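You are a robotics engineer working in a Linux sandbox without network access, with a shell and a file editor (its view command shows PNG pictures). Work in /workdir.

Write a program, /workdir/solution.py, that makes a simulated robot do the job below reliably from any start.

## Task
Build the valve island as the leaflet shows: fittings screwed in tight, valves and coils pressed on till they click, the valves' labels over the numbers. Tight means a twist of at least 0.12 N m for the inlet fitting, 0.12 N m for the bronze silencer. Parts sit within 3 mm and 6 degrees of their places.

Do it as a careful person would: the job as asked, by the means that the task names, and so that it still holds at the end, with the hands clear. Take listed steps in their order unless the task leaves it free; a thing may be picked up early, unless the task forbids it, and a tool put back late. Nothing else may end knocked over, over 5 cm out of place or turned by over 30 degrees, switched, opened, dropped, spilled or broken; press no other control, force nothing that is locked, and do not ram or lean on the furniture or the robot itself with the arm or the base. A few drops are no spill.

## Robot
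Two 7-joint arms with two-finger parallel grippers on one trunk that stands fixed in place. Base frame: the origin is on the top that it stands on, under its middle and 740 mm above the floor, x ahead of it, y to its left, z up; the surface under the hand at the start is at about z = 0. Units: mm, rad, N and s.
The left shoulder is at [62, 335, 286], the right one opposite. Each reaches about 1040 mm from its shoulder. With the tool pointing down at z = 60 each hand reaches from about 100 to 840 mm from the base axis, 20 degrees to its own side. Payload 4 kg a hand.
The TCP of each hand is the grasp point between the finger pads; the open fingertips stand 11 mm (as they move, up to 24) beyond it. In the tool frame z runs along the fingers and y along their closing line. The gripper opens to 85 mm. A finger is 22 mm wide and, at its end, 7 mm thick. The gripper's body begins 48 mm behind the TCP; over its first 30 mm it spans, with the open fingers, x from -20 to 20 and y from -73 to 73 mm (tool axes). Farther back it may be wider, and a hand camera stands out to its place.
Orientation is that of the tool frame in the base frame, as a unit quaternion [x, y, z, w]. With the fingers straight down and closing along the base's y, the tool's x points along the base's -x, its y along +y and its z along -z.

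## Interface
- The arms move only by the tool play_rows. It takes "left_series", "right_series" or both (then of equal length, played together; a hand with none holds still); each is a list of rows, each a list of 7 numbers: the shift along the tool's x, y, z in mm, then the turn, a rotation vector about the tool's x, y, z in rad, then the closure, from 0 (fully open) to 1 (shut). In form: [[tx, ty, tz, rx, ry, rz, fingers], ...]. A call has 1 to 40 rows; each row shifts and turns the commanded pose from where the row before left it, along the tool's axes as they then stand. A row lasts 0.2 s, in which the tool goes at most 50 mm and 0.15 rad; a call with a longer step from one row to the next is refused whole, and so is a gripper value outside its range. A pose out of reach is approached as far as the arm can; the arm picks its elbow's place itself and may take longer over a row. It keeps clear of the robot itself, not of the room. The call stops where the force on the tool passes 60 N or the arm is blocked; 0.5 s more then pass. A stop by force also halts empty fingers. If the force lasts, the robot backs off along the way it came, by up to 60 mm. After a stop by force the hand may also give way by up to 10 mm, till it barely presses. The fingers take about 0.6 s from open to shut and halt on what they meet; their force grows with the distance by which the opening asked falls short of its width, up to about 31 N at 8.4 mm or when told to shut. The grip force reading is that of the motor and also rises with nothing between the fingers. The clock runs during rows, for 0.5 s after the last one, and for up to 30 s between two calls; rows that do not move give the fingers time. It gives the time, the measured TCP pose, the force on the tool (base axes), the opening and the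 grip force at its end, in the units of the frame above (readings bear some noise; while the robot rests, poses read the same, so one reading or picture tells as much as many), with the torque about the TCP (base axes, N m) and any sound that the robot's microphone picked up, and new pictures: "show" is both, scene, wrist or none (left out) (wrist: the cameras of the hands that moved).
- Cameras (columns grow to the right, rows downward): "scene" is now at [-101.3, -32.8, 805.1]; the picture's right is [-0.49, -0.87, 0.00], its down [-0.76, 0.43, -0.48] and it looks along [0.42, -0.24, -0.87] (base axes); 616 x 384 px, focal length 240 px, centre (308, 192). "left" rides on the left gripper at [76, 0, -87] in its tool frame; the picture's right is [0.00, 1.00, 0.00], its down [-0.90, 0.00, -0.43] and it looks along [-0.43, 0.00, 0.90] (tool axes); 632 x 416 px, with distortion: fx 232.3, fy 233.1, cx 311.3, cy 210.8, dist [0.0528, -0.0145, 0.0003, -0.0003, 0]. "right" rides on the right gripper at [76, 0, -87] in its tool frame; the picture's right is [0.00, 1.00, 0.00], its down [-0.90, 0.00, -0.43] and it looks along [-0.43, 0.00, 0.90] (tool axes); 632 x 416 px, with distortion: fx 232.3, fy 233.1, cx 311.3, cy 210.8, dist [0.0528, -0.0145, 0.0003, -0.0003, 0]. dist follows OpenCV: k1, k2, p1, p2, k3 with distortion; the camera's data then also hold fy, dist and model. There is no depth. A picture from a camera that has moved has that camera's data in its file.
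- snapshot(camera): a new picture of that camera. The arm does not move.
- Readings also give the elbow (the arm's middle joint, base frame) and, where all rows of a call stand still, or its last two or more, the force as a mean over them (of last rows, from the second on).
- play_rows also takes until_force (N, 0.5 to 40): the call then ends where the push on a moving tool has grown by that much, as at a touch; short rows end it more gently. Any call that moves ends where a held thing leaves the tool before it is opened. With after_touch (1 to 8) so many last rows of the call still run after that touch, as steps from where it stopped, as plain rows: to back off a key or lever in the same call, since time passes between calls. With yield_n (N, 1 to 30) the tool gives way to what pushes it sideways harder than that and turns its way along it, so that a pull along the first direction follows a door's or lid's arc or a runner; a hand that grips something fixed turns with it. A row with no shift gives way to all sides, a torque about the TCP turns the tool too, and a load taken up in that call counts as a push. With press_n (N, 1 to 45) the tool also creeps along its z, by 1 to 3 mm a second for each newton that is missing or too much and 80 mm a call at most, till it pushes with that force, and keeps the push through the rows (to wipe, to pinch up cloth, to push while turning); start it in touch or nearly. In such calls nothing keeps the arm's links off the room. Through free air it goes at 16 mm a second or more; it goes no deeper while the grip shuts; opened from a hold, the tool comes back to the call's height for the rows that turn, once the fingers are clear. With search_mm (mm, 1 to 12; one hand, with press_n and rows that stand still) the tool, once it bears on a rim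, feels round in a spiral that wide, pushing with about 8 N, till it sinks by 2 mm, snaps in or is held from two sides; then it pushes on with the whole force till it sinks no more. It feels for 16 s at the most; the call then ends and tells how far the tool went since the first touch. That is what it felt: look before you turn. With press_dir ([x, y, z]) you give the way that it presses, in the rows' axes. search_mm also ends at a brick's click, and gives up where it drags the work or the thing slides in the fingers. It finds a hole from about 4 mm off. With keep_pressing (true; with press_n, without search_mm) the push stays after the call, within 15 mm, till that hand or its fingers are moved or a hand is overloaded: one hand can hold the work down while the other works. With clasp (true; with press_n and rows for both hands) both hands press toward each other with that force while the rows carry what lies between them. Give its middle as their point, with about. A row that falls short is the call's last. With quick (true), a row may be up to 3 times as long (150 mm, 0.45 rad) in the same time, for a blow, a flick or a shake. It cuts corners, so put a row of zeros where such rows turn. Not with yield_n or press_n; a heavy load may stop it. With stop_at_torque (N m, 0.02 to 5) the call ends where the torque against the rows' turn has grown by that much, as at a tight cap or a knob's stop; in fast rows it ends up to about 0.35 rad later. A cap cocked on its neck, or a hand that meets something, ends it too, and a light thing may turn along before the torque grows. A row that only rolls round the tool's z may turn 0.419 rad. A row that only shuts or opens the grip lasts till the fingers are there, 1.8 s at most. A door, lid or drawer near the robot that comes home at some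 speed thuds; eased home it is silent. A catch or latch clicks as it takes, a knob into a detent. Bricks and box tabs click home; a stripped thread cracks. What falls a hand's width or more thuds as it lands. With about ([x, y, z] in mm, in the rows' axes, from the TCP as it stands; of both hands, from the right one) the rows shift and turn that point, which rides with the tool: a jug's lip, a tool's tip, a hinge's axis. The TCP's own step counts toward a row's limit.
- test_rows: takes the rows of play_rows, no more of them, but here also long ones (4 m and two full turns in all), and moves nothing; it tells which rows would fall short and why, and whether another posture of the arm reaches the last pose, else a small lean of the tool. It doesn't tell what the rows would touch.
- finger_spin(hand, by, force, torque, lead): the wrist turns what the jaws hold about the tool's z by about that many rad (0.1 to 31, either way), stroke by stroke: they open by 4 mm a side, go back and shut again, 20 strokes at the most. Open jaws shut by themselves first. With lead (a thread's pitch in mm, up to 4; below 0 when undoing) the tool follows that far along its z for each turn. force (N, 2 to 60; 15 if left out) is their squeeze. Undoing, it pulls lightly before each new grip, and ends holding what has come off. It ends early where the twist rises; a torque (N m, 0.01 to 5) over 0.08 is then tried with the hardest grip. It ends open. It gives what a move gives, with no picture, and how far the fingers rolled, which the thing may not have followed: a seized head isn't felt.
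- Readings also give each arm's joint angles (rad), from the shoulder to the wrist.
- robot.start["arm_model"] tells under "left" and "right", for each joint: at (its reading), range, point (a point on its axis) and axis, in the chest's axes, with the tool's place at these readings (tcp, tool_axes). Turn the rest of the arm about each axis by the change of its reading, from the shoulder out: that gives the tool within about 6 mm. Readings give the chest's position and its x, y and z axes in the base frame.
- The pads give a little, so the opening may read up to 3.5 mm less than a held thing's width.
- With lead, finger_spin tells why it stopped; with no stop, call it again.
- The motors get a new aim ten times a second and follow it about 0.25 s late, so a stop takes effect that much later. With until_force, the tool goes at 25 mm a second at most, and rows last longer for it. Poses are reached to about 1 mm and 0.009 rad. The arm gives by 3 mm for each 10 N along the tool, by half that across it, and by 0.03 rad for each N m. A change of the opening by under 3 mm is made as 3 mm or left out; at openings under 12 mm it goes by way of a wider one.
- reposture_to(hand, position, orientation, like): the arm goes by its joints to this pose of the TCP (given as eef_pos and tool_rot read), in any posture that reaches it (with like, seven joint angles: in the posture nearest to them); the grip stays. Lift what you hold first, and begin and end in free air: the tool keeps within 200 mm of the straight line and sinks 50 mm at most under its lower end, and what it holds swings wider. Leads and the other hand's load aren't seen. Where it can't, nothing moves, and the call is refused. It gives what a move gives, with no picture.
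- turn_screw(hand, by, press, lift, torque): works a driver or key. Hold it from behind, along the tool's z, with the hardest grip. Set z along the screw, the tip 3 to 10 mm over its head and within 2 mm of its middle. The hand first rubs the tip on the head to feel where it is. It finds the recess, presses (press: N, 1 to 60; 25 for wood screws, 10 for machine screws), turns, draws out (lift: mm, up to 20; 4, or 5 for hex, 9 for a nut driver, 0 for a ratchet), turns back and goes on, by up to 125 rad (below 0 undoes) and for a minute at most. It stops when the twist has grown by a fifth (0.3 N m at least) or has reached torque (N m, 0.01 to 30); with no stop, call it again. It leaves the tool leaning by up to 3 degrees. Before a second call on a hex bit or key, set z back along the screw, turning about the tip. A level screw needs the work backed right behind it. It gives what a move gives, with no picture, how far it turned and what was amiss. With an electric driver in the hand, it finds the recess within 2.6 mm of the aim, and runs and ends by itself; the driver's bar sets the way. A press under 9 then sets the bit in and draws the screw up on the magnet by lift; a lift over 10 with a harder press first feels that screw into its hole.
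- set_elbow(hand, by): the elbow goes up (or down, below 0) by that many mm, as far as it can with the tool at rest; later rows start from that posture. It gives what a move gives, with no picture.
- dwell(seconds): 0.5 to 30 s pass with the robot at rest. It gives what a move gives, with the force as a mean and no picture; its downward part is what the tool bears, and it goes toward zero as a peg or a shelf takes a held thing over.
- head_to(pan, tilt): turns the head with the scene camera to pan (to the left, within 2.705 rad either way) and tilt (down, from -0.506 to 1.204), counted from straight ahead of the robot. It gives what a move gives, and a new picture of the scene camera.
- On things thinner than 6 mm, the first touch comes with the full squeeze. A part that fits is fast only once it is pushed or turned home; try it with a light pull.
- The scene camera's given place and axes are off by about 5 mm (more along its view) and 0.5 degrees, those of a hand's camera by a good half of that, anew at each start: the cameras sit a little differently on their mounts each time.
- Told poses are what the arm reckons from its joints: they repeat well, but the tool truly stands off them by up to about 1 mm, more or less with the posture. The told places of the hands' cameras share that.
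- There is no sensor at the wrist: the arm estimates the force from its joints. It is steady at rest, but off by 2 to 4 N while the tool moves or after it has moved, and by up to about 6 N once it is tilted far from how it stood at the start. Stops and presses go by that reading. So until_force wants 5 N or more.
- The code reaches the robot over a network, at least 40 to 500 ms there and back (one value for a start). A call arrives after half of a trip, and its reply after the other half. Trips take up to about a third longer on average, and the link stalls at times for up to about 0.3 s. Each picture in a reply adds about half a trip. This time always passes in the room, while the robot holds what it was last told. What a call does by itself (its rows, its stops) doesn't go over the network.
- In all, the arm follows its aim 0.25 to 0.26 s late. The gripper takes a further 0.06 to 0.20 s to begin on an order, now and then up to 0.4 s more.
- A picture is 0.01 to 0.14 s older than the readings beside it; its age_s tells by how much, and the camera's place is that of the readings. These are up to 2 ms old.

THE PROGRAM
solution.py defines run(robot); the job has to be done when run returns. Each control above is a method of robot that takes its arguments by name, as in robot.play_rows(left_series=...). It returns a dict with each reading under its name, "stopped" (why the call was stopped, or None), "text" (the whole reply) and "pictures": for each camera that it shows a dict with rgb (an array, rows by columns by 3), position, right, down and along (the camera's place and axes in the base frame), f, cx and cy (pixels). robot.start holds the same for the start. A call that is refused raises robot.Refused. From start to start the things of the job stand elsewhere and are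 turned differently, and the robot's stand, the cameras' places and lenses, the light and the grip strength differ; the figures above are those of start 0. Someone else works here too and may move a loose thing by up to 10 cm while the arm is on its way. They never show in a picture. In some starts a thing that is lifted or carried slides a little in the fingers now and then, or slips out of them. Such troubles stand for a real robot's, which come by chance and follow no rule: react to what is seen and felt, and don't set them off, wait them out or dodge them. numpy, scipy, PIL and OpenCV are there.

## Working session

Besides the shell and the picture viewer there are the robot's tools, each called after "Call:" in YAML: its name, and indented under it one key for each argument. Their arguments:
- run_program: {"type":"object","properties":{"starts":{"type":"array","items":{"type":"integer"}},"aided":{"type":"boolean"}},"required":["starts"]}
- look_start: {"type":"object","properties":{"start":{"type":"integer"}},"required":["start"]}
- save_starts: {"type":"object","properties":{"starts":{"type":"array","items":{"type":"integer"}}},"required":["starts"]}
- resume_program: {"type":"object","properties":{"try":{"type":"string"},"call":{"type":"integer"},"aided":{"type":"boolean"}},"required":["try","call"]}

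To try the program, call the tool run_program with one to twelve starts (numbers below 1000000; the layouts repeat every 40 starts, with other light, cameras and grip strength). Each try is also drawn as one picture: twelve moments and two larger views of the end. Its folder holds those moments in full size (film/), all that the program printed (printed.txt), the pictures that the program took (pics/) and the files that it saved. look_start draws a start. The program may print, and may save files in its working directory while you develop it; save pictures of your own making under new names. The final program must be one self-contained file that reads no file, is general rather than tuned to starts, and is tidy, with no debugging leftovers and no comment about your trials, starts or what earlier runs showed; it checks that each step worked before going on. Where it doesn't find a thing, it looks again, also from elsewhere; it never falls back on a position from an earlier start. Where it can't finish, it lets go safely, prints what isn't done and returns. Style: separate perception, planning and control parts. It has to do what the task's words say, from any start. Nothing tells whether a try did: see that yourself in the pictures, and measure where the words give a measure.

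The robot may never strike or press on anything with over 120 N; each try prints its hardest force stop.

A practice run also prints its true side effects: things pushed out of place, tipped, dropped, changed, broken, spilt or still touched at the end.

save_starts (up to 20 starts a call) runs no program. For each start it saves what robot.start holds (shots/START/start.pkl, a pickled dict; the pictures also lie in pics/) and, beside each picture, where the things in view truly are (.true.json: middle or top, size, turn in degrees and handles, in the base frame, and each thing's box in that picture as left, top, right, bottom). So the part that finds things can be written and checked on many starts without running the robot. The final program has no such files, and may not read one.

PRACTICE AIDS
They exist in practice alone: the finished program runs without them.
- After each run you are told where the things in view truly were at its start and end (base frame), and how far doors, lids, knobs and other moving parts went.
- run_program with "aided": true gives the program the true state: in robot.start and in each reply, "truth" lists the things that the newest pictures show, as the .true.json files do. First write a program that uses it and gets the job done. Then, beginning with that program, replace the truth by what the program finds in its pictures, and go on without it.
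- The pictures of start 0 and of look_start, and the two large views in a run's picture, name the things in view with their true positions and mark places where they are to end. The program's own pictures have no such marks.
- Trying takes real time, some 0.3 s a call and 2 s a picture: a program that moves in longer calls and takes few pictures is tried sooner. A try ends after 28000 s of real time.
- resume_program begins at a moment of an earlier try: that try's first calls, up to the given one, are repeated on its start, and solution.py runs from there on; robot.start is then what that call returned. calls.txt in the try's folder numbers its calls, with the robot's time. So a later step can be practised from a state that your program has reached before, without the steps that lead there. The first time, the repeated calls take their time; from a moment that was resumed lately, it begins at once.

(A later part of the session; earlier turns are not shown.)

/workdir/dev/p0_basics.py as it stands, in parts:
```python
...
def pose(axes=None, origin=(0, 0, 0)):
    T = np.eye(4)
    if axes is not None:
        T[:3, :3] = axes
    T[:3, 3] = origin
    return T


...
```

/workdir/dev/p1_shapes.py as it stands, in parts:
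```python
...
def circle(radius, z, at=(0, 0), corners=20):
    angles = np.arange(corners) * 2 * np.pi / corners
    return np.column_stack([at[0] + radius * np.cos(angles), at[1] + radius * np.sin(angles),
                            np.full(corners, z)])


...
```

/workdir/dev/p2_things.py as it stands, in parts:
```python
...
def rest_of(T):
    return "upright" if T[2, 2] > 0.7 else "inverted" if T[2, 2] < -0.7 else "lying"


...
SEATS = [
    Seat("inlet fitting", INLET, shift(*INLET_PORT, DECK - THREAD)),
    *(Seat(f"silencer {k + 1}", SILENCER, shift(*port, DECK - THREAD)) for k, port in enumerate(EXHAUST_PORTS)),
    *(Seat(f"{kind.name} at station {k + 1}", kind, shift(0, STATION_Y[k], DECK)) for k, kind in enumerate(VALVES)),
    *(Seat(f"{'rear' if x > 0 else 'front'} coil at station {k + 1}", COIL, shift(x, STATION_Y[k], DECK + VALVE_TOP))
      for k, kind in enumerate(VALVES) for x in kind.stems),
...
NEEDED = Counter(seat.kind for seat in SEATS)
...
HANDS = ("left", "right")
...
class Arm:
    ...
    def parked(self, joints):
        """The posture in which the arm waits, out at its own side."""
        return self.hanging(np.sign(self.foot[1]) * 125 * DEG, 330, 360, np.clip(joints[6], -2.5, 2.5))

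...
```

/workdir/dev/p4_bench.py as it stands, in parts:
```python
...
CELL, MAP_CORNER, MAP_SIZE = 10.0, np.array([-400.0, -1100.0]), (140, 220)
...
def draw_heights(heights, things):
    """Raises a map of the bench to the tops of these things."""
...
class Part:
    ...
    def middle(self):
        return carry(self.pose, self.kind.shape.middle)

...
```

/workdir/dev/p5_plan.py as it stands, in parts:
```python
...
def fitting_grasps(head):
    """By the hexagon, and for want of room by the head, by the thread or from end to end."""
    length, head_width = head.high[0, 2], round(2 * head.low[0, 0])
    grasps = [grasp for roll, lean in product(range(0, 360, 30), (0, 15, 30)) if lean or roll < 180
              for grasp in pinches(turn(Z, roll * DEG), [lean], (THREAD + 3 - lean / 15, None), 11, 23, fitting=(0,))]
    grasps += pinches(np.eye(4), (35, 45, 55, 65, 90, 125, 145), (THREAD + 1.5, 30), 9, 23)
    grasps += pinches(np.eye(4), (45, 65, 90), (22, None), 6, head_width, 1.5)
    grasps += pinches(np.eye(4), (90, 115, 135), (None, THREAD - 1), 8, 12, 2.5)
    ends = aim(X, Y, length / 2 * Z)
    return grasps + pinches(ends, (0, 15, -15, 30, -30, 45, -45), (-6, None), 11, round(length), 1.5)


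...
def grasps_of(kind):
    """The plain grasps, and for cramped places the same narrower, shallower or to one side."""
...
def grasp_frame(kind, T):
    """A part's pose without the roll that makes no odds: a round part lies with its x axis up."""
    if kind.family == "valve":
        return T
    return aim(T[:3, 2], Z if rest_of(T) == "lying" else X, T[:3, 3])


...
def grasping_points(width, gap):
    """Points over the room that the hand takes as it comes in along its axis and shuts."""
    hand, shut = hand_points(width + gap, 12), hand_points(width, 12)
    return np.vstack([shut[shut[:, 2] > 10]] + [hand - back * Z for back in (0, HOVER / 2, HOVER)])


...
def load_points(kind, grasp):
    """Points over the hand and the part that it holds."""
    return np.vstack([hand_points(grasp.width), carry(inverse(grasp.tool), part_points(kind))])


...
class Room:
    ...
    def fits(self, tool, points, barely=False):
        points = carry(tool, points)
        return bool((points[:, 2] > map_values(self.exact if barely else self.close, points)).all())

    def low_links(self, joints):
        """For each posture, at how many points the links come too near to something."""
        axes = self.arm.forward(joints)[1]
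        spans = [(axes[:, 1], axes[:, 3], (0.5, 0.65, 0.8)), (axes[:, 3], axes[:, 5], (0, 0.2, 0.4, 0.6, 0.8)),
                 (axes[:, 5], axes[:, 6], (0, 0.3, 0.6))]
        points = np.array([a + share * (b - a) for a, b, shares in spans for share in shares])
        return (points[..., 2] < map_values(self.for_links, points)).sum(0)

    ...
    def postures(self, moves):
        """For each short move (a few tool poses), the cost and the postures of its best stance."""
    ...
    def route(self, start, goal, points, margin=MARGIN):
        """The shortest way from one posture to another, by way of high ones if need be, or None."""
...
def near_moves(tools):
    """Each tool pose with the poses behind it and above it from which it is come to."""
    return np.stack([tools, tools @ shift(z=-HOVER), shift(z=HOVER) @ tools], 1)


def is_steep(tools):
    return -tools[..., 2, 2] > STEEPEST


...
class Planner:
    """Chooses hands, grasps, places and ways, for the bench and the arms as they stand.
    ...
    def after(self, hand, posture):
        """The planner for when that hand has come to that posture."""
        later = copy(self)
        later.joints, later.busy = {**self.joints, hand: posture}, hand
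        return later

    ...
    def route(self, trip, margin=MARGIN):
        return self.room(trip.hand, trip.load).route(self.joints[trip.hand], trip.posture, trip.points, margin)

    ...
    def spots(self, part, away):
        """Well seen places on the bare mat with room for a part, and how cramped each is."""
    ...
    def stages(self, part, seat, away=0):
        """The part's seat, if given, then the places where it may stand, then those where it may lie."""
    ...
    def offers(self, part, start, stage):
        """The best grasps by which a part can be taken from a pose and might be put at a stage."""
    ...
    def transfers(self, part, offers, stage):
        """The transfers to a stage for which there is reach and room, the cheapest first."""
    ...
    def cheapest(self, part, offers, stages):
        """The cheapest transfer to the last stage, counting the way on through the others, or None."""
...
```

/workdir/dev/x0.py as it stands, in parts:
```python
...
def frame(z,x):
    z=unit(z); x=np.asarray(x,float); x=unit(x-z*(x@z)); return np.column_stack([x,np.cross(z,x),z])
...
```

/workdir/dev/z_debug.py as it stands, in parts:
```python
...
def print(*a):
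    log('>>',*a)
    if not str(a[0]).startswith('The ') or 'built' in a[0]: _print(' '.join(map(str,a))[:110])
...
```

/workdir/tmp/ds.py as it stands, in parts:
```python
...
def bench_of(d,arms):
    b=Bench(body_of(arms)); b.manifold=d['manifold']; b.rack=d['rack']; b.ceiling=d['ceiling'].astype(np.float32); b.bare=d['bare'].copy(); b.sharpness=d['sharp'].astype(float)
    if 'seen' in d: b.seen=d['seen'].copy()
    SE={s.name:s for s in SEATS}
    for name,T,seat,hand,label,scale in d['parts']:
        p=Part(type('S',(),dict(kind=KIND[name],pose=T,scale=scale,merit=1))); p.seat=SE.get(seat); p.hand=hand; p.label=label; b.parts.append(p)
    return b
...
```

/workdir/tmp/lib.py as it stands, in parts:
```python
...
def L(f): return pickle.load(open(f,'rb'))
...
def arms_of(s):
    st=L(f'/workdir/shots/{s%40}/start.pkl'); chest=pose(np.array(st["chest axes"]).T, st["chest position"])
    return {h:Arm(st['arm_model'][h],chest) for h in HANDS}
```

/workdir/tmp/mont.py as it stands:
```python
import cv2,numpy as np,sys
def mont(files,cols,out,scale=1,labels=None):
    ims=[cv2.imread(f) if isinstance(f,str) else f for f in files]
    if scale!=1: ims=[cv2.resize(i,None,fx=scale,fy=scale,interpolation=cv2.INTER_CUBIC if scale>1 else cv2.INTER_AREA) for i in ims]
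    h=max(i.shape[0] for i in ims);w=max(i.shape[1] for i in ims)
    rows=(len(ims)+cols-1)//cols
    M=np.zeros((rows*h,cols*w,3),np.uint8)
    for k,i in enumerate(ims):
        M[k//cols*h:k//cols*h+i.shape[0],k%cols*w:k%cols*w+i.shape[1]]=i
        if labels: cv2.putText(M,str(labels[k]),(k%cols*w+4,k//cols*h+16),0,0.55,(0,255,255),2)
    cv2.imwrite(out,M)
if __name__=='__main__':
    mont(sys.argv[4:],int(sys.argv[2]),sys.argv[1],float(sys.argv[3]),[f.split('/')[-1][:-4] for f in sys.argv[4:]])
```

```bash
cd /workdir && cat dev/p7*.py; cat tmp/c2.py; cat tmp/ds.py tmp/lib.py
```

```text
# ======================================================================================
# The job
# ======================================================================================

class Pilot:
    """Gets the arms about, one at a time."""

    def __init__(self, rig, bench):
        self.rig, self.bench, self.busy = rig, bench, None

    def planner(self):
        return Planner(self.rig.arms, self.bench, {hand: self.rig.joints(hand) for hand in HANDS}, self.busy)

    def drive(self, trip):
        """Makes a trip, with more room if the robot refuses the way, and with less if there is none."""
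        for margin in (MARGIN, 50, 100, 3):
            route = self.planner().route(trip, margin)
            if route:
                with suppress(Refusal):
                    return self.rig.follow(trip.hand, route, trip.tool)
        raise Setback(f"no way was found for the {trip.hand} arm")

    def park(self, hand):
        self.drive(self.planner().parking(hand))

    def travel(self, trip):
        if self.busy not in (None, trip.hand):
            self.park(self.busy)
        self.busy = trip.hand
        self.drive(trip)


class Scout:
    """Takes pictures where they are wanted and keeps the bench up to date."""

    def __init__(self, rig, bench, pilot):
        self.rig, self.bench, self.pilot, self.scene_mat = rig, bench, pilot, None
        self.cameras = {hand: HandCamera() for hand in HANDS}
        for hand in HANDS:
            self.cameras[hand].learn(rig.state["pictures"][hand], rig.width(hand))

    def robot_outline(self, looking=None):
        """The robot's shapes, but for the hand that is looking."""
        return self.bench.robot_body + [link for hand, arm in self.rig.arms.items() for link
                                        in arm.outline(self.rig.joints(hand), 12)[:3 if hand == looking else None]]

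    def scene_view(self, picture):
        view = View(picture, told_camera(picture), self.robot_outline(), self.bench.things(), self.scene_mat)
        self.scene_mat = view.mat
        self.bench.carve(view)
        return view

    def glance(self):
        """Sees from the head whether anything big has been moved."""
        self.scene_view(self.rig.picture("scene"))

    def hand_view(self, hand):
        """A new picture from a hand, and that hand's pose as it was taken."""
        picture, camera, width = self.rig.picture(hand), self.cameras[hand], self.rig.width(hand)
        camera.learn(picture, width)
        tool = told_camera(picture) @ inverse(HAND_CAMERA)
        tool[:3, 3] = self.rig.tool(hand)[:3, 3]
        robot = [(hand_outline(round(width)), tool)] + self.robot_outline(hand)
        view = View(picture, tool @ camera.place, robot, self.bench.things(), camera.mat)
        camera.mat = view.mat
        return view, tool

    def view_after(self, trip):
        if not trip:
            raise Setback("no place was found to look from")
        self.pilot.travel(trip)
        self.rig.grip(trip.hand, FULL_OPENING)
        return self.hand_view(trip.hand)[0]

    def look(self, target, far, **wishes):
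        return self.view_after(self.pilot.planner().look(target, far, **wishes))

    def find_manifold(self):
        """Clears the head's view, finds the manifold roughly from there and exactly from a hand."""
        bench = self.bench
        self.scene_view(self.rig.state["pictures"]["scene"])
        for hand in HANDS:
            self.pilot.park(hand)
        self.pilot.busy = "right"
        for pan in (self.rig.state["head pan, tilt"][0], 0.0, 0.6, -0.6):
            rough, score = find_block(self.scene_view(self.rig.turn_head(pan)), MANIFOLD, (300, 0), 550)
            if score < 0.4:
                continue
            bench.manifold, target, sides = rough, carry(rough, DECK * Z), []
            self.scene_view(self.rig.turn_head(bearing(target + 300 * X)))
            for _ in range(3):
                view = self.look(target, 250, shun=sides)
                sides.append(unit(view.eye - target))
                fitted, support = fit_block(view, MANIFOLD, find_block(view, MANIFOLD, target, 30)[0])
                if support > 0.45:
                    bench.manifold = fitted
                    return bench.absorb(view)
            bench.manifold = None
        raise Setback("the manifold was not found")

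    def scan(self, area, far, done):
        """Looks at an area of the bench, from the manifold outward, until done or all of it is seen."""
        bench, wanted, failures = self.bench, far / 182, 0
        nearness = np.exp(-np.linalg.norm(CELLS - bench.manifold[:3, 3], axis=-1) / 250)
        for _ in range(30):
            unseen = np.float32(area() & (bench.sharpness > wanted))
            if done() or unseen.sum() < 4 or failures > 5:
                return
            worth = cv2.GaussianBlur(unseen, (0, 0), 0.025 * far) * unseen * nearness
            target = CELLS[np.unravel_index(worth.argmax(), MAP_SIZE)]
            try:
                bench.absorb(self.look(target + 10 * Z, far))
            except Setback:
                failures += 1
            bench.sharpness[around(target, 50) & (bench.sharpness > wanted)] = wanted

    def survey(self):
        """Looks wherever something unknown lies, until the rack and all the parts are known."""
        bench = self.bench

        def done():
            return bench.rack is not None and not bench.missing() and not bench.unsure()

        self.scan(bench.unexplained, 300, done)
        self.scan(bench.strays, 200, done)

    def search(self, kind):
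        """Looks for a loose part of a kind: first where something unknown lies, then everywhere."""
        bench = self.bench
        for _ in range(2):
            for area, far in ((bench.unexplained, 300), (bench.strays, 200),
                              (bench.searched_area, 300), (bench.searched_area, 200)):
                self.scan(area, far, lambda: bench.loose(kind))
            if bench.loose(kind):
                return
            bench.sharpness[:] = np.inf
            self.glance()
        raise Stuck(f"no {kind.name} was found")

    def read_label(self, part):
        """Looks at whichever end of a valve is easier to see."""
        planner = self.pilot.planner()
        trips = [planner.look(carry(part.pose, (41 * end, 0, 17)), 170, facing=end * part.pose[:3, 0])
                 for end in (-1, 1)]
        part.label_looks += 1
        self.bench.absorb(self.view_after(min(filter(None, trips), default=None,
                                              key=lambda trip: planner.effort(trip.hand, trip.posture))))


ENTRY = {"valve": PIN_HEIGHT, "coil": STEM_TOP - VALVE_TOP, "fitting": THREAD}
PRESS_FORCES = (32, 43)
TORQUE, PITCH = 0.2, 1.5
ATTEMPTS = 16


class Fitter:
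    """Takes parts, carries them, and puts them down or fastens them."""

    def __init__(self, rig, bench, pilot, scout):
        self.rig, self.bench, self.pilot, self.scout = rig, bench, pilot, scout

    def holds(self, part):
        return abs(self.rig.width(part.hand) - part.grasp.width) < 3.5

    def check_hold(self, part):
        if not self.holds(part):
            raise Setback(f"the {part.kind.name} is not between the fingers")

    def take(self, part, transfer):
        """Picks a part up after a last look at it."""
        hand, grasp, rig, bench = transfer.hand, transfer.grasp, self.rig, self.bench
        planned, opening = grasp_frame(part.kind, part.pose) @ grasp.tool, grasp.width + grasp.gap
        rig.grip(hand, opening)
        self.pilot.travel(Trip(hand, planned @ shift(z=-HOVER), transfer.pick_postures[1], hand_points(opening), None))
        part.scale = np.inf
        if part not in bench.absorb(self.scout.hand_view(hand)[0]):
            bench.forget(part)
            raise Setback(f"the {part.kind.name} is not where it was")
        frame = grasp_frame(part.kind, part.pose)
        tool = frame @ grasp.tool
        if (distance(tool, planned) > 15 or angle_between(tool, planned) > 0.3
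                or not self.pilot.planner().admits(part, hand, grasp, frame, transfer.pick_postures, grasp.gap)):
            raise Setback(f"the {part.kind.name} wants another grasp")
        rig.glide(hand, tool @ shift(z=-48))
        if rig.feel(hand, tool) > 3:
            raise Setback(f"the fingers met something by the {part.kind.name}")
        rig.grip(hand, 0)
        offset = carry(inverse(tool), rig.tool(hand)[:3, 3]) * (1, 0, 1)
        part.hand, part.grasp = hand, grasp._replace(tool=grasp.tool @ shift(*offset))
        self.check_hold(part)
        bench.lift(part)
        rig.glide(hand, raised(tool, HOVER), 20)

    def deliver(self, part, stages):
        """Carries the held part as far through the stages as can be, and puts it there."""
        hand, kind = part.hand, part.kind
        for _ in range(4):
            transfer = self.pilot.planner().delivery(part, stages)
            if not transfer:
                break
            self.pilot.travel(Trip(hand, raised(transfer.place @ part.grasp.tool, HOVER), transfer.put_postures[2],
                                   load_points(kind, part.grasp), part))
            self.check_hold(part)
            part.pose = self.rig.tool(hand) @ inverse(part.grasp.tool)
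            view, tool = self.scout.hand_view(hand)
            part.pose = tool @ locate_in_hand(view, kind, tool, inverse(part.grasp.tool))
            turned = part.read_label(view)
            part.grasp = regrasped(part, tool)
            self.bench.absorb(view)
            transfer = transfer._replace(grasp=part.grasp, place=self.exact_place(view, transfer))
            if not turned and (part.grasp.fits or not transfer.seat) and self.pilot.planner().has_room(part, transfer):
                return self.put(part, transfer.place, transfer.seat)
        raise Setback(f"no place was found for the {kind.name}")

    def exact_place(self, view, transfer):
        bench = self.bench
        if transfer.seat:
            return locate_seat(view, bench, MANIFOLD) @ inverse(bench.manifold) @ transfer.place
        if in_rack(transfer.place):
            return locate_seat(view, bench, RACK) @ inverse(bench.rack) @ transfer.place
        return transfer.place

    def put(self, part, place, seat):
        """Lowers the held part to a place, fastens it if that is its seat, lets go and looks."""
        hand, rig, kind = part.hand, self.rig, part.kind
        tool = place @ part.grasp.tool
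        entry = ENTRY[kind.family] if seat or in_rack(place) else 0.0
        rig.glide(hand, raised(tool, HOVER - 12))
        rig.glide(hand, raised(tool, entry + 14), 15)
        rig.sounds.clear()
        gap = rig.feel(hand, raised(tool, -2)) - 2
        self.check_hold(part)
        if entry and kind.family != "valve" and gap > entry - 2.5:
            rig.press(hand, 10, search=4)
            if rig.height(hand) - tool[2, 3] > entry - 1.5:
                raise Setback(f"the {kind.name} did not go in")
        fast = seat and (self.screw_in(hand) if kind.family == "fitting" else self.press_on(part, tool))
        self.let_go(part, place)
        view = self.scout.hand_view(hand)[0]
        if fast and Sighting(view, kind, place).paint > 0.4:
            part.seat, part.pose = seat, self.bench.manifold @ seat.place
            print(f"The {seat.name} is fitted.")
        if part not in self.bench.absorb(view) and not part.seat:
            raise Setback(f"the {kind.name} does not sit as it was put")

    def press_on(self, part, tool):
        """Presses the held part home until it clicks."""
        rig = self.rig
        for force in PRESS_FORCES:
            on_rim = rig.height(part.hand) - tool[2, 3] > ENTRY[part.kind.family] - 2.5
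            rig.press(part.hand, force, search=4 if on_rim else None)
            if rig.clicked():
                return True
            self.check_hold(part)
        raise Setback(f"the {part.kind.name} did not click")

    def screw_in(self, hand):
        """Turns the held fitting in its port; returns whether it is tight."""
        return any(self.rig.spin(hand, TORQUE, PITCH) for _ in range(4))

    def let_go(self, part, place):
        hand, rig = part.hand, self.rig
        rig.grip(hand, max(rig.width(hand), part.grasp.width + NARROW_GAP))
        part.hand, part.pose, part.scale = None, place, np.inf
        rig.glide(hand, rig.aims[hand] @ shift(z=-HOVER), 22)

    def recover(self):
        """After a setback: gets the hand clear, and looks where a part has left it."""
        rig, hand, part = self.rig, self.pilot.busy, self.bench.held()
        if part and self.holds(part):
            rig.slide(hand, raised(rig.aims[hand], max(130 - rig.height(hand), 0)), 20)
            return
        if part:
            part.hand, part.pose = None, rig.tool(hand)
            self.bench.forget(part)
        if rig.closures[hand] == 1:
            rig.grip(hand, rig.width(hand) + WIDE_GAP)
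        if rig.height(hand) < 100:
            rig.slide(hand, rig.aims[hand] @ shift(z=-50), 20)
        self.bench.absorb(self.scout.hand_view(hand)[0])

    def put_away(self):
        """Sets a part that is still held down on the bench, or failing that on what is under it."""
        part = self.bench.held()
        if part:
            with suppress(Setback):
                self.deliver(part, self.pilot.planner().stages(part, None))
        if part and part.hand:
            self.rig.feel(part.hand, raised(self.rig.aims[part.hand], -self.rig.height(part.hand)))
            self.let_go(part, self.rig.tool(part.hand) @ inverse(part.grasp.tool))


class Job:
    """Looks, plans and moves in turn until every seat has its part."""

    def __init__(self, robot):
        self.rig = Rig(robot)
        self.bench = Bench([(MAST, np.eye(4))] + [(COLUMN, shift(*arm.foot)) for arm in self.rig.arms.values()])
        self.pilot = Pilot(self.rig, self.bench)
        self.scout = Scout(self.rig, self.bench, self.pilot)
        self.fitter = Fitter(self.rig, self.bench, self.pilot, self.scout)

    def move(self, part, stages, transfer):
        try:
            self.fitter.take(part, transfer)
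            self.fitter.deliver(part, stages)
        except Setback:
            part.failures[transfer.hand, id(transfer.grasp)] += 1
            raise

    def advance(self, seat):
        """Brings a part a step nearer to a seat, or makes room for that."""
        bench, held = self.bench, self.bench.held()
        if held:
            held.failures["delivery"] += 1
            again = held.kind is seat.kind and held.failures["delivery"] % 2
            return self.fitter.deliver(held, self.pilot.planner().stages(held, seat if again else None))
        self.scout.glance()
        if not bench.loose(seat.kind):
            self.scout.search(seat.kind)
        planner, tool = self.pilot.planner(), self.rig.tool(self.pilot.busy)
        parts = sorted(bench.loose(seat.kind), key=lambda part: (
            part.failures.total() // 2, rest_of(part.pose) != "upright", distance(part.pose, tool)))
        for part in parts:
            stages = planner.stages(part, seat)
            transfer = planner.transfer(part, stages)
            if transfer and transfer.seat and part.label < 0.9 and part.label_looks < 2:
                return self.scout.read_label(part)
            if transfer:
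                return self.move(part, stages, transfer)
        errand = next(filter(None, map(planner.clearing, parts)), None)
        if errand:
            return self.move(*errand)
        bench.absorb(self.scout.look(parts[0].middle, 200))
        raise Setback(f"no {seat.kind.name} can be brought to its seat")

    def fill(self, seat):
        for _ in range(ATTEMPTS):
            try:
                self.advance(seat)
            except Setback as setback:
                print("Setback:", setback)
                with suppress(Setback):
                    self.fitter.recover()
            if self.bench.is_filled(seat):
                return
        raise Stuck(f"too many setbacks with the {seat.name}")

    def build(self):
        self.scout.find_manifold()
        self.scout.survey()
        for seat in SEATS:
            self.fill(seat)

    def finish(self):
        """Leaves the hands empty and clear of the work."""
        with suppress(Setback):
            self.fitter.put_away()
        with suppress(Setback):
            self.pilot.park(self.pilot.busy or "right")


def run(robot):
    job = Job(robot)
    try:
        job.build()
    except (Setback, Stuck) as reason:
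        print("Gave up:", reason)
    job.finish()
    undone = [seat.name for seat in SEATS if not job.bench.is_filled(seat)]
    print("Not done: " + ", ".join(undone) if undone else "The valve island is built.")
import sys; sys.path.insert(0,'/workdir/tmp')
from ds import *
def simulate(s,d,verbose=False):
    arms=arms_of(s); b=bench_of(d,arms); J={h:a.parked(np.zeros(7)) for h,a in arms.items()}; busy='right'; out=[]; t0=time.process_time(); way=0
    def go(trip):
        nonlocal busy,way
        P=Planner(arms,b,dict(J),busy)
        if busy!=trip.hand:
            t=P.parking(busy); r=P.route(t)
            if not r: out.append('NOPARK')
            J[busy]=t.posture; busy=trip.hand; P=Planner(arms,b,dict(J),busy)
        r=P.route(trip) or (out.append('tight'),P.route(trip,3))[1]
        if not r: out.append('NOROUTE')
        else: way+=sum(sweep(x,y) for x,y in zip(r.postures,r.postures[1:])); 
        if r and verbose: print('   route',r.rise,len(r.postures),r.drop,trip.posture)
        J[busy]=trip.posture
    for seat in SEATS:
        if not b.loose(seat.kind): continue
        o=seat.kind.name[0]+':'
        for k in range(6):
            P=Planner(arms,b,dict(J),busy); tool=arms[busy].forward(J[busy])[0][0]; tr=None
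            parts=sorted(b.loose(seat.kind),key=lambda p:(rest_of(p.pose)!='upright',distance(p.pose,tool)))
            for part in parts:
                stages=P.stages(part,seat); tr=P.transfer(part,stages)
                if tr: break
            if not tr:
                e=next(filter(None,map(P.clearing,parts)),None)
                if not e: o+='STUCK%s'%parts[0].middle.round().tolist(); break
                part,stages,tr=e; o+='[clear %s]'%part.kind.name
            g=tr.grasp; T=grasp_frame(part.kind,part.pose)@g.tool
            if verbose: print(part.kind.name,part.middle,tr.hand,'z',T[:3,2],'->',tr.place[:3,3],rest_of(tr.place),'cost %.1f'%tr.cost)
            go(Trip(tr.hand,T@shift(z=-HOVER),tr.pick_postures[1],hand_points(g.width+g.gap),None)); J[busy]=tr.pick_postures[2]
            part.hand,part.grasp=tr.hand,g; b.lift(part); b.bare|=footprint([(part.kind.shape,part.pose)],2)
            t2=Planner(arms,b,dict(J),busy).delivery(part,stages)
            if not t2: o+='NODELIVERY'; t2=tr
            go(Trip(t2.hand,raised(t2.place@g.tool,HOVER),t2.put_postures[2],load_points(part.kind,g),part)); J[busy]=t2.put_postures[1]
            part.hand,part.pose,part.seat=None,t2.place,t2.seat
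            o+=tr.hand[0].upper()+('' if t2.seat else 'r' if in_rack(t2.place) else rest_of(t2.place)[0])+('%d'%round(np.arccos(-T[2,2])/DEG) if T[2,2]>-.999 else '')+('*' if g.gap<10 else '')+('w%d'%g.width if g.width not in (9,20,22,23) else '')
            if t2.seat: break
        out.append(o)
    return '%d cpu %.0f way %.0f '%(s,time.process_time()-t0,way)+' '.join(out)
def one(a): r=simulate(*a); print(r,flush=True)
if __name__=='__main__':
    from multiprocessing import Pool
    cv2.setNumThreads(1); B=L('tmp/benches.pkl')
    if len(sys.argv)>1: print(simulate(int(sys.argv[1]),B[int(sys.argv[1])],True))
    else: Pool(2).map(one,list(B.items()),1)
import sys,time; sys.path.insert(0,'/workdir/tmp')
from lib import *
KIND={k.name:k for k in NEEDED}; KIND['solenoid coil']=COIL; KIND['bronze silencer']=SILENCER
def body_of(arms): return [(MAST,np.eye(4))]+[(COLUMN,shift(*a.foot)) for a in arms.values()]
def mkview(d,arms,things=()):
    bl=[(hand_outline(round(d['width'])),d['tool'])]+body_of(arms)+[l for h,a in arms.items() for l in a.outline(d['joints'][h],12)[:3]]
    return View(d['pic'],d['camera'],bl,things,d['mat'])
def build(run):
    s=int(run.split('start')[1]); arms=arms_of(s); fs=sorted(glob.glob(run+'/v*.pkl')); ds=[V(f) for f in fs]
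    M=ds[-1]['manifold']; vs=[mkview(d,arms,[(MANIFOLD,M)]) for d in ds]
    things={}
    for k,d in enumerate(ds):
        for t in d['truth']:
            if t['name'] in KIND: things.setdefault((t['name'],tuple(t['centre'])),[t,[]])[1].append(k)
    out=[]
    for (name,c),(t,ks) in things.items():
        kind=KIND[name]; c=np.array(c); 
        moved=NEEDED[kind]==1 and sum(n==name for n,_ in things)>1
        cand=[k for k in (ks if moved else range(len(ds))) if vs[k].shows(c[None])[0] and vs[k].frames(c,25)]
        cand=sorted(cand,key=lambda k: vs[k].scale(c))[:3]
        if not cand: continue
        best=(0,None)
        for resting in kind.rests:
            if kind is COIL and resting is not kind.rests[0]: continue
            if kind.family=='valve' and (rest_of(resting)=='upright')!=(c[2]>15): continue
            if kind.family=='fitting' and rest_of(resting)!='lying': continue
            for yaw in ([0] if kind is COIL else np.arange(36)*10*DEG):
              for roll in ([0,20,40] if kind.family=='fitting' else [0]):
                T=turn(Z,yaw)@resting@turn(Z,roll*DEG); T=shift(*((c-carry(T,kind.shape.middle))*(1,1,0)))@T
                sc=sum(edge_support(vs[k],kind.shape,T) for k in cand[:1])
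                T=refine([(vs[k],kind.shape,np.eye(4)) for k in cand[:2]],lambda v: shift(*(c+(*v[:2],0)))@turn(Z,v[2])@shift(*-c)@T,(1.5,1.5,0.1),(4,2.5,1.5))
                sc=np.mean([edge_support(vs[k],kind.shape,T) for k in cand])
                if sc>best[0]: best=(sc,T)
        out.append(dict(name=kind.name,c=c,T=best[1],sup=best[0],views=ks if moved else None,yaw=t['yaw']))
    return dict(run=run,s=s,fs=fs,M=M,things=out)
if __name__=='__main__':
    from multiprocessing import Pool
    cv2.setNumThreads(1)
    R=Pool(2).map(build,sorted(glob.glob('runs/017*')))
    pickle.dump(R,open('tmp/ds.pkl','wb'))
    for r in R: print(r['s'],len(r['things']),' '.join('%s:%.2f/%.1f'%(t['name'][:2],t['sup'],np.linalg.norm((carry(t['T'],KIND[t['name']].shape.middle)-t['c'])[:2])) for t in r['things']))
def bench_of(d,arms):
    b=Bench(body_of(arms)); b.manifold=d['manifold']; b.rack=d['rack']; b.ceiling=d['ceiling'].astype(np.float32); b.bare=d['bare'].copy(); b.sharpness=d['sharp'].astype(float)
    if 'seen' in d: b.seen=d['seen'].copy()
    SE={s.name:s for s in SEATS}
    for name,T,seat,hand,label,scale in d['parts']:
        p=Part(type('S',(),dict(kind=KIND[name],pose=T,scale=scale,merit=1))); p.seat=SE.get(seat); p.hand=hand; p.label=label; b.parts.append(p)
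    return b
def mapimg(H,z=3,top=300):
    im=cv2.applyColorMap(np.uint8(255*np.sqrt(np.clip(H/top,0,1)))[::-1,::-1],cv2.COLORMAP_TURBO); return cv2.resize(im,(220*z,140*z),interpolation=cv2.INTER_NEAREST)
def dump_bench(b):
    return dict(manifold=b.manifold,rack=b.rack,ceiling=b.ceiling.astype(np.uint16),bare=b.bare,seen=b.seen,sharp=b.sharpness.astype(np.float16),parts=[(p.kind.name,p.pose,p.seat and p.seat.name,p.hand,p.label,p.scale) for p in b.parts])
import glob,os
for _f in sorted(glob.glob('/workdir/dev/p[0-9]*.py')):
    exec(compile(open(_f).read(),_f,'exec'))
import pickle
from mont import mont
def L(f): return pickle.load(open(f,'rb'))
def gam(i,g=0.6): return (255*(np.clip(i,0,255)/255.)**g).astype(np.uint8)
def toolpose(last,h): return pose(Rotation.from_quat(last[h+'_tool_rot']).as_matrix(),last[h+'_eef_pos'])
def overlay(view,items,zoom=4,crop=None,pad=12,g=0.7):
    pts=[]
    for shape,T in items:
        i=shape.edges_seen(carry(inverse(T),view.eye)); P=carry(T,shape.edge[i]); P=P[view.shows(P,skip=shape)]; pts.append(view.project(P))
    allp=np.vstack(pts) if pts else np.zeros((0,2))
    if crop is None:
        if len(allp)==0: crop=(0,0,*view.size)
        else:
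            a=np.maximum(allp.min(0)-pad,0).astype(int); b=np.minimum(allp.max(0)+pad,view.size).astype(int); crop=(*a,*b)
    im=gam(view.rgb[crop[1]:crop[3],crop[0]:crop[2],::-1],g)
    if zoom>20: zoom=zoom/max(im.shape[:2])
    im=cv2.resize(im,None,fx=zoom,fy=zoom,interpolation=cv2.INTER_CUBIC)
    for p in allp:
        q=np.round((p-crop[:2]+0.5)*zoom-0.5).astype(int)
        if 0<=q[0]<im.shape[1] and 0<=q[1]<im.shape[0]: im[q[1]:q[1]+1+(zoom>3),q[0]:q[0]+1+(zoom>3)]=(255,0,255)
    return im
np.set_printoptions(precision=2,suppress=True,linewidth=170)
def ortho(view,T,xs,ys,z,res):
    # picture: up = +x, right = -y of frame T
    a=np.arange(xs[1],xs[0],-res); b=np.arange(ys[1],ys[0],-res)
    A,B=np.meshgrid(a,b,indexing='ij'); P=carry(T,np.dstack([A,B,np.full(A.shape,z)]))
    m=view.project(P).astype(np.float32)
    return cv2.remap(view.rgb,m,None,cv2.INTER_LINEAR)[...,::-1].astype(np.uint8).copy()
def truth(s):
    import json
    th={}
    for c in ['scene','left','right']:
        for t in json.load(open(f'/workdir/shots/{s}/pics/000_{c}.true.json'))['things']: th[(t['name'],tuple(t['centre']))]=t
    return list(th.values())
def V(f):
    d=L(f); d['pic']['rgb']=cv2.imdecode(d['pic']['rgb'],1); return d
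def arms_of(s):
    st=L(f'/workdir/shots/{s%40}/start.pkl'); chest=pose(np.array(st["chest axes"]).T, st["chest position"])
    return {h:Arm(st['arm_model'][h],chest) for h in HANDS}
```

```bash
cd /workdir && sed -i 's/pinches(np.eye(4), (90, 115, 135), (None, THREAD - 1), 8, 12, 2.5)/pinches(np.eye(4), (92, 115, 135), (None, THREAD - 1), 8, 12, 2.5)/' dev/p5_plan.py && export OMP_NUM_THREADS=1 && python3 -c "
import sys; sys.path.insert(0,'tmp')
from ds import *
for k in NEEDED: print(k.name,len(grasps_of(k)))
" && time timeout 570 python3 tmp/c2.py
```

```text
inlet fitting 400
silencer 400
red valve 282
white valve 306
blue valve 282
yellow valve 306
green valve 306
orange valve 282
coil 376
40 cpu 23 way 76 i:Rr25R s:Rr32*R s:Rl7Ru32*R r:Ru35R15 w:Ru35R15 b:STUCK[166.0, -275.0, 10.0] y:Rlw26Ru45R15 g:Ru45R15 o:Lu35R15 c:R30 c:R15 c:R15 c:R15 c:Ru45R15 c:R15 c:R15 c:R15 c:R15
41 cpu 28 way 88 i:RlRr25R s:Lr32L s:Ll7w44Lr32L r:Lu45R tight w:Rl25w26Ru35R b:Ru25*R y:Ru35R g:Lu25L o:Lu25L c:L15 c:Lu*L15 c:L c:L c:L c:L c:L c:L tight c:L15
45 cpu 19 way 81 i:Lr25R s:Rr32w17R s:Rl28Rr32R r:STUCK[374.0, 294.0, 10.0] w:Ru55R b:Lu35L y:Llw26Lu45L g:Lu35L15 tight NOROUTE o:Lu25L15 c:L15 c:L15 c:L c:L tight c:L c:L c:L15 tight c:L15 c:L15
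44 cpu 45 way 113 tight i:Rl55Lr25R tight NOROUTE s:Rl7*w44Rr32*R s:Lr32L r:Lu25L30 w:Lu35*L15 b:Ru45R y:Ll45w26Ru25R15 g:Ll25w26Lu35R o:Llw26Lu35L15 c:L15 c:R c:R c:R c:R15 c:L15 c:Lu30*L15 c:L c:L15
47 cpu 25 way 74 i:Ru45L s:Rl7Rr32R s:Rl17w44Rr32R r:STUCK[346.0, -373.0, 10.0] w:Ru25R15 b:Rl12Ru35R15 y:Rlw26Ru25R15 g:Rl45w26Ru45R15 o:STUCK[73.0, -99.0, 10.0] c:R15 c:R15 c:R15 c:R15 c:R15 c:R c:R15 c:R15 c:R15
53 cpu 26 way 77 i:Rr25R s:Rr62R s:Rl45w44Rr42L r:Lu35L15 w:Lu35L b:STUCK[398.0, 288.0, 10.0] y:Llw26Ru35R15 g:Rlw26Ru35R o:Lu35L15 c:L c:L c:L c:L c:L c:L c:L c:L15 c:L15
52 cpu 30 way 84 i:Rr45R s:Rl28Rr32R s:Rl7Ru32L r:Lu35L w:Lu35L b:Lu45L y:Llw26Lu25L g:Ll25w26Ru35R15 o:Ru25R15 c:R15 c:R15 c:R15 c:L c:L c:L c:L15 c:L30 c:L30
55 cpu 27 way 92 i:Rr25*w19R tight s:Rr62R s:Rl17w44Rr32R r:Ru25R15 tight NOROUTE w:Rl25w26Ru35R b:Lu35L y:Lu25L15 g:Llw26Ru45R o:Lu25L15 c:L c:L15 c:L c:L c:L c:L c:L c:L tight NOROUTE c:L
54 cpu 40 way 94 i:Rl35Rr25R s:Rr32L s:Ll28Lr42L r:[clear orange valve]Ll25w26STUCK[243.0, 314.0, 10.0] w:Ll25w26Ru25R15 b:Ru35R y:Lu35L g:Ru25R15 o:Lu25L c:Lu*L c:R30 c:R15 c:R30 c:R15 c:R30 c:R15 c:R
66 cpu 20 way 73 i:Rr45R s:Rr42R tight NOROUTE s:Lr52*L r:STUCK[392.0, 318.0, 10.0] w:Ll*w26Lu25L15 b:Lu25L15 tight NOROUTE y:Ru35R15 g:Lu35L o:Lu45L c:L15 c:R c:R15 c:R15 c:R15 c:R15 c:L c:L15 c:R
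real	2m27.288s
user	4m40.502s
sys	0m3.598s
```

```bash
cd /workdir && cat tmp/c3.py
```

```text
import sys; sys.path.insert(0,'/workdir/tmp')
from ds import *
B=L('tmp/benches.pkl')
def diag(s,xy,keep=None):
    arms=arms_of(s); b=bench_of(B[s],arms); J={h:a.parked(np.zeros(7)) for h,a in arms.items()}
    part=min(b.parts,key=lambda p: np.linalg.norm(p.middle[:2]-xy))
    order=[k for k in NEEDED]; b.parts=[p for p in b.parts if order.index(p.kind)>order.index(part.kind) or p is part]
    P=Planner(arms,b,J,'right'); frame=grasp_frame(part.kind,part.pose)
    gs=[g for g in grasps_of(part.kind) if is_steep(frame@g.tool)]; o=''
    for h in HANDS:
        room=P.room(h,part); tools=frame@np.array([g.tool for g in gs]); c,q=room.postures(near_moves(tools))
        o+=' '+h[0]+':'+''.join('k' if not np.isfinite(c[k]) else 'h' if not room.fits(tools[k],grasping_points(g.width,16)) else 'l' if room.low_links(q[k]).any() else '+' for k,g in enumerate(gs))
    print(s,part.kind.name,part.middle.round(),rest_of(part.pose),o,'spots',len(P.spots(part,0)))
    H=draw_heights(P.room('right',None).close.astype(np.float32),[]); c=((part.middle[:2]-MAP_CORNER)/2).astype(int)
    im=cv2.applyColorMap(np.uint8(255*np.sqrt(np.clip(H/300,0,1))),cv2.COLORMAP_TURBO); im=cv2.copyMakeBorder(im,100,100,100,100,0); cv2.circle(im,(int(c[1])+100,int(c[0])+100),3,(255,255,255),-1)
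    im=im[c[0]:c[0]+200,c[1]:c[1]+200][::-1,::-1].copy(); cv2.putText(im,'%d %s'%(s,part.kind.name),(2,12),0,0.4,(255,255,255)); return im
if __name__=='__main__':
    cases=[(41,271,-165),(41,168,385),(41,156,160),(41,272,-19),(44,-34,88),(44,273,97),(44,556,-99),(45,333,22),(45,374,294),(40,336,-367),(40,166,-275),(40,281,12),(40,110,-155),(40,335,-725),(40,64,-414),(53,128,-428),(53,398,288),(53,346,-10),(54,243,314),(54,274,-164),(55,575,-219),(66,66,-235),(66,392,318),(66,332,150),(47,199,-596),(47,346,-373),(47,273,-110),(47,421,-258),(47,206,47),(47,95,-241),(47,73,-99),(47,15,-805),(47,353,-584)]
    mont([diag(s,(x,y)) for s,x,y in cases],7,'tmp/o.png',1.0)
```

```bash
cd /workdir && export OMP_NUM_THREADS=1 && cat > tmp/c3.py <<'E'
import sys; sys.path.insert(0,'/workdir/tmp')
from ds import *
B=L('tmp/benches.pkl')
def diag(s,xy,keep=None):
    arms=arms_of(s); b=bench_of(B[s],arms); J={h:a.parked(np.zeros(7)) for h,a in arms.items()}
    part=min(b.parts,key=lambda p: np.linalg.norm(p.middle[:2]-xy))
    order=[k for k in NEEDED]; b.parts=[p for p in b.parts if order.index(p.kind)>order.index(part.kind) or p is part]
    P=Planner(arms,b,J,'right'); frame=grasp_frame(part.kind,part.pose)
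    gs=[g for g in grasps_of(part.kind) if is_steep(frame@g.tool) and (g.gap>10 or len(sys.argv)>2)]; o=''
    for h in HANDS:
        room=P.room(h,part); tools=frame@np.array([g.tool for g in gs]); c,q=room.postures(near_moves(tools))
        o+=' '+h[0]+':'+''.join('k' if not np.isfinite(c[k]) else 'h' if not room.fits(tools[k],grasping_points(g.width,g.gap),g.gap<10) else 'l' if room.low_links(q[k]).any() else '+' for k,g in enumerate(gs))
    print(s,part.kind.name,part.middle.round(),rest_of(part.pose),'z',part.pose[:3,2],o,'spots',len(P.spots(part,0)))
    H=draw_heights(P.room('right',None).close.astype(np.float32),[]); c=((part.middle[:2]-MAP_CORNER)/2).astype(int)
    im=cv2.applyColorMap(np.uint8(255*np.sqrt(np.clip(H/300,0,1))),cv2.COLORMAP_TURBO); im=cv2.copyMakeBorder(im,100,100,100,100,0); cv2.circle(im,(int(c[1])+100,int(c[0])+100),3,(255,255,255),-1)
    im=im[c[0]:c[0]+200,c[1]:c[1]+200][::-1,::-1].copy(); cv2.putText(im,'%d %s'%(s,part.kind.name),(2,12),0,0.4,(255,255,255)); return im
if __name__=='__main__':
    cases=eval(sys.argv[1])
    mont([diag(s,(x,y)) for s,x,y in cases],4,'tmp/o.png',1.5)
E
python3 tmp/c3.py "[(40,166,-275),(45,374,294),(47,346,-373),(47,73,-99),(53,398,288),(54,243,314),(66,392,318)]"
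```

```text
40 blue valve [ 166. -275.   10.] lying z [-0.96  0.27  0.  ]  l:hhhhhhhhhhhh+hhhhhhhhhhhhhhh+hhhkkhhkk r:hhkkkkkkkkkkkkkkkkkkkkkkkkkkkkkkkkhhkk spots 20
45 red valve [374. 294.  10.] lying z [ 0.87 -0.5   0.  ]  l:kkhhhhhhlh++++kkhhhhhhlh++++++++++h+++ r:kkkkhhhhlh++++kkkkkkkkkkkkkk++++kkh+kk spots 20
47 red valve [ 346. -373.   10.] lying z [ 0.99 -0.15  0.  ]  l:kkkkkkkkkkkkkkkkkkkkkkkkkkkkkkkkhhkkhh r:kkhhhhhhlh++++kkhhhhhhhh+h++hhhhhhhhhh spots 19
47 orange valve [ 73. -99.  10.] lying z [-0.18  0.98  0.  ]  l:kkkkkkkkhhhhhhkkkkkkkkhhhhhh++++ll++ll r:hhhhhhhhhhhhhhhhhhhhhhhhhhkkkk++kk++++ spots 19
53 blue valve [398. 288.  10.] lying z [ 0.56 -0.83  0.  ]  l:hhhhhhhhhhhh++hhhhhhhhhhlh++++kk++kk++ r:hhhhhhhhhhhh++hhhhhhhhhhlh++++++kk++kk spots 16
54 red valve [243. 314.  10.] lying z [-0.42  0.91  0.  ]  l:hhhhkkkkkkkkkkhhkkkkkkkkkkkkkk++kkh+kk r:kkkkkkkkkkkk++kkkkkkkkkkkk++++kklhkkhh spots 14
66 red valve [392. 318.  10.] lying z [ 0.82 -0.58  0.  ]  l:kkhhhhhhhh+h++kkhhhhhhhhhh+h++++++h++h r:kkkkhhhhhh+h++kkkkkkkkkkkkkkkk++kkh+kk spots 18
```

View /workdir/tmp/o.png

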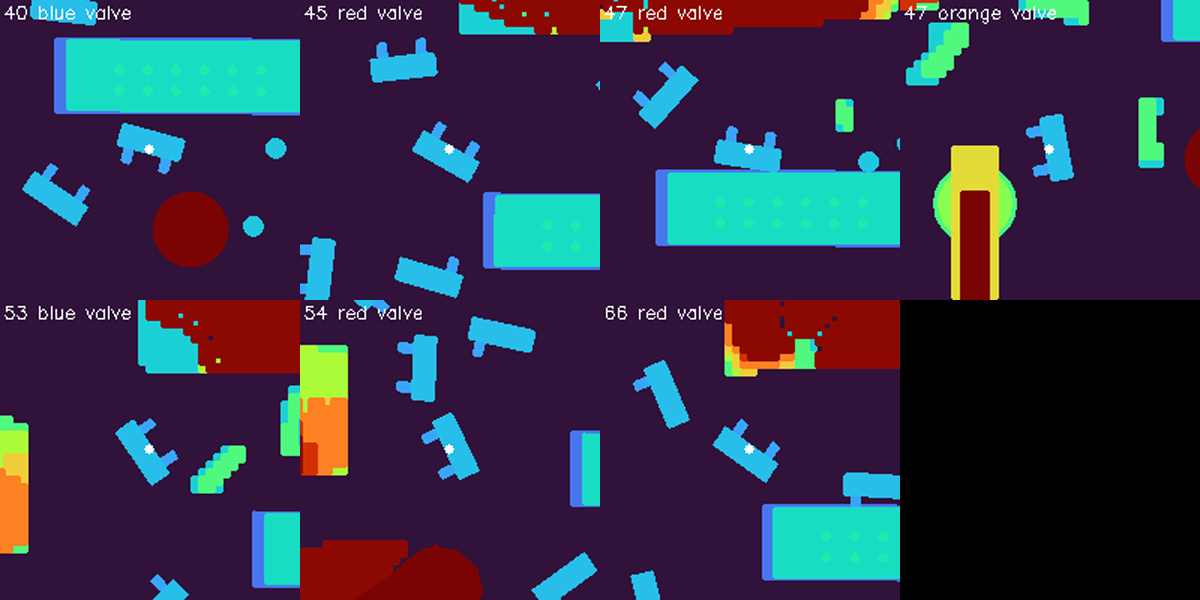

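```bash
cd /workdir && export OMP_NUM_THREADS=1 && cat > tmp/c6.py <<'E'
import sys; sys.path.insert(0,'/workdir/tmp')
from ds import *
B=L('tmp/benches.pkl')
s,xy=int(sys.argv[1]),eval(sys.argv[2])
arms=arms_of(s); b=bench_of(B[s],arms); J={h:a.parked(np.zeros(7)) for h,a in arms.items()}
part=min(b.parts,key=lambda p: np.linalg.norm(p.middle[:2]-xy))
order=[k for k in NEEDED]; b.parts=[p for p in b.parts if order.index(p.kind)>order.index(part.kind) or p is part]
P=Planner(arms,b,J,'right'); seat=[x for x in SEATS if x.kind is part.kind][0]
st=P.stages(part,seat); print(len(st),[len(x.places) for x in st])
for k in range(len(st)):
    of=P.offers(part,part.pose,st[k]); print('stage',k,[(o.hand[0],round(o.cost,1),o.grasp.width,o.grasp.gap,(part.pose@o.grasp.tool)[:3,2].round(2).tolist()) for o in of])
    n=0
    for t in P.transfers(part,of,st[k]):
        n+=1
        if n<8 and k:
            later=P.after(t.hand,t.put_postures[1]); o2=later.offers(part,t.place,st[k-1]); on=later.cheapest(part,o2,st[:k])
            print('   ',t.hand,t.place[:3,3],t.place[:3,2],len(o2),bool(on),bool(P.room(t.hand,part).route(t.pick_postures[2],t.put_postures[2],load_points(part.kind,t.grasp))))
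    print(' n',n)
E
python3 tmp/c6.py 45 374,294; python3 tmp/c6.py 47 73,-99
```

```text
3 [1, 240, 240]
stage 0 []
 n 0
stage 1 []
 n 0
stage 2 []
 n 0
3 [1, 228, 228]
stage 0 []
 n 0
stage 1 []
 n 0
stage 2 []
 n 0
```

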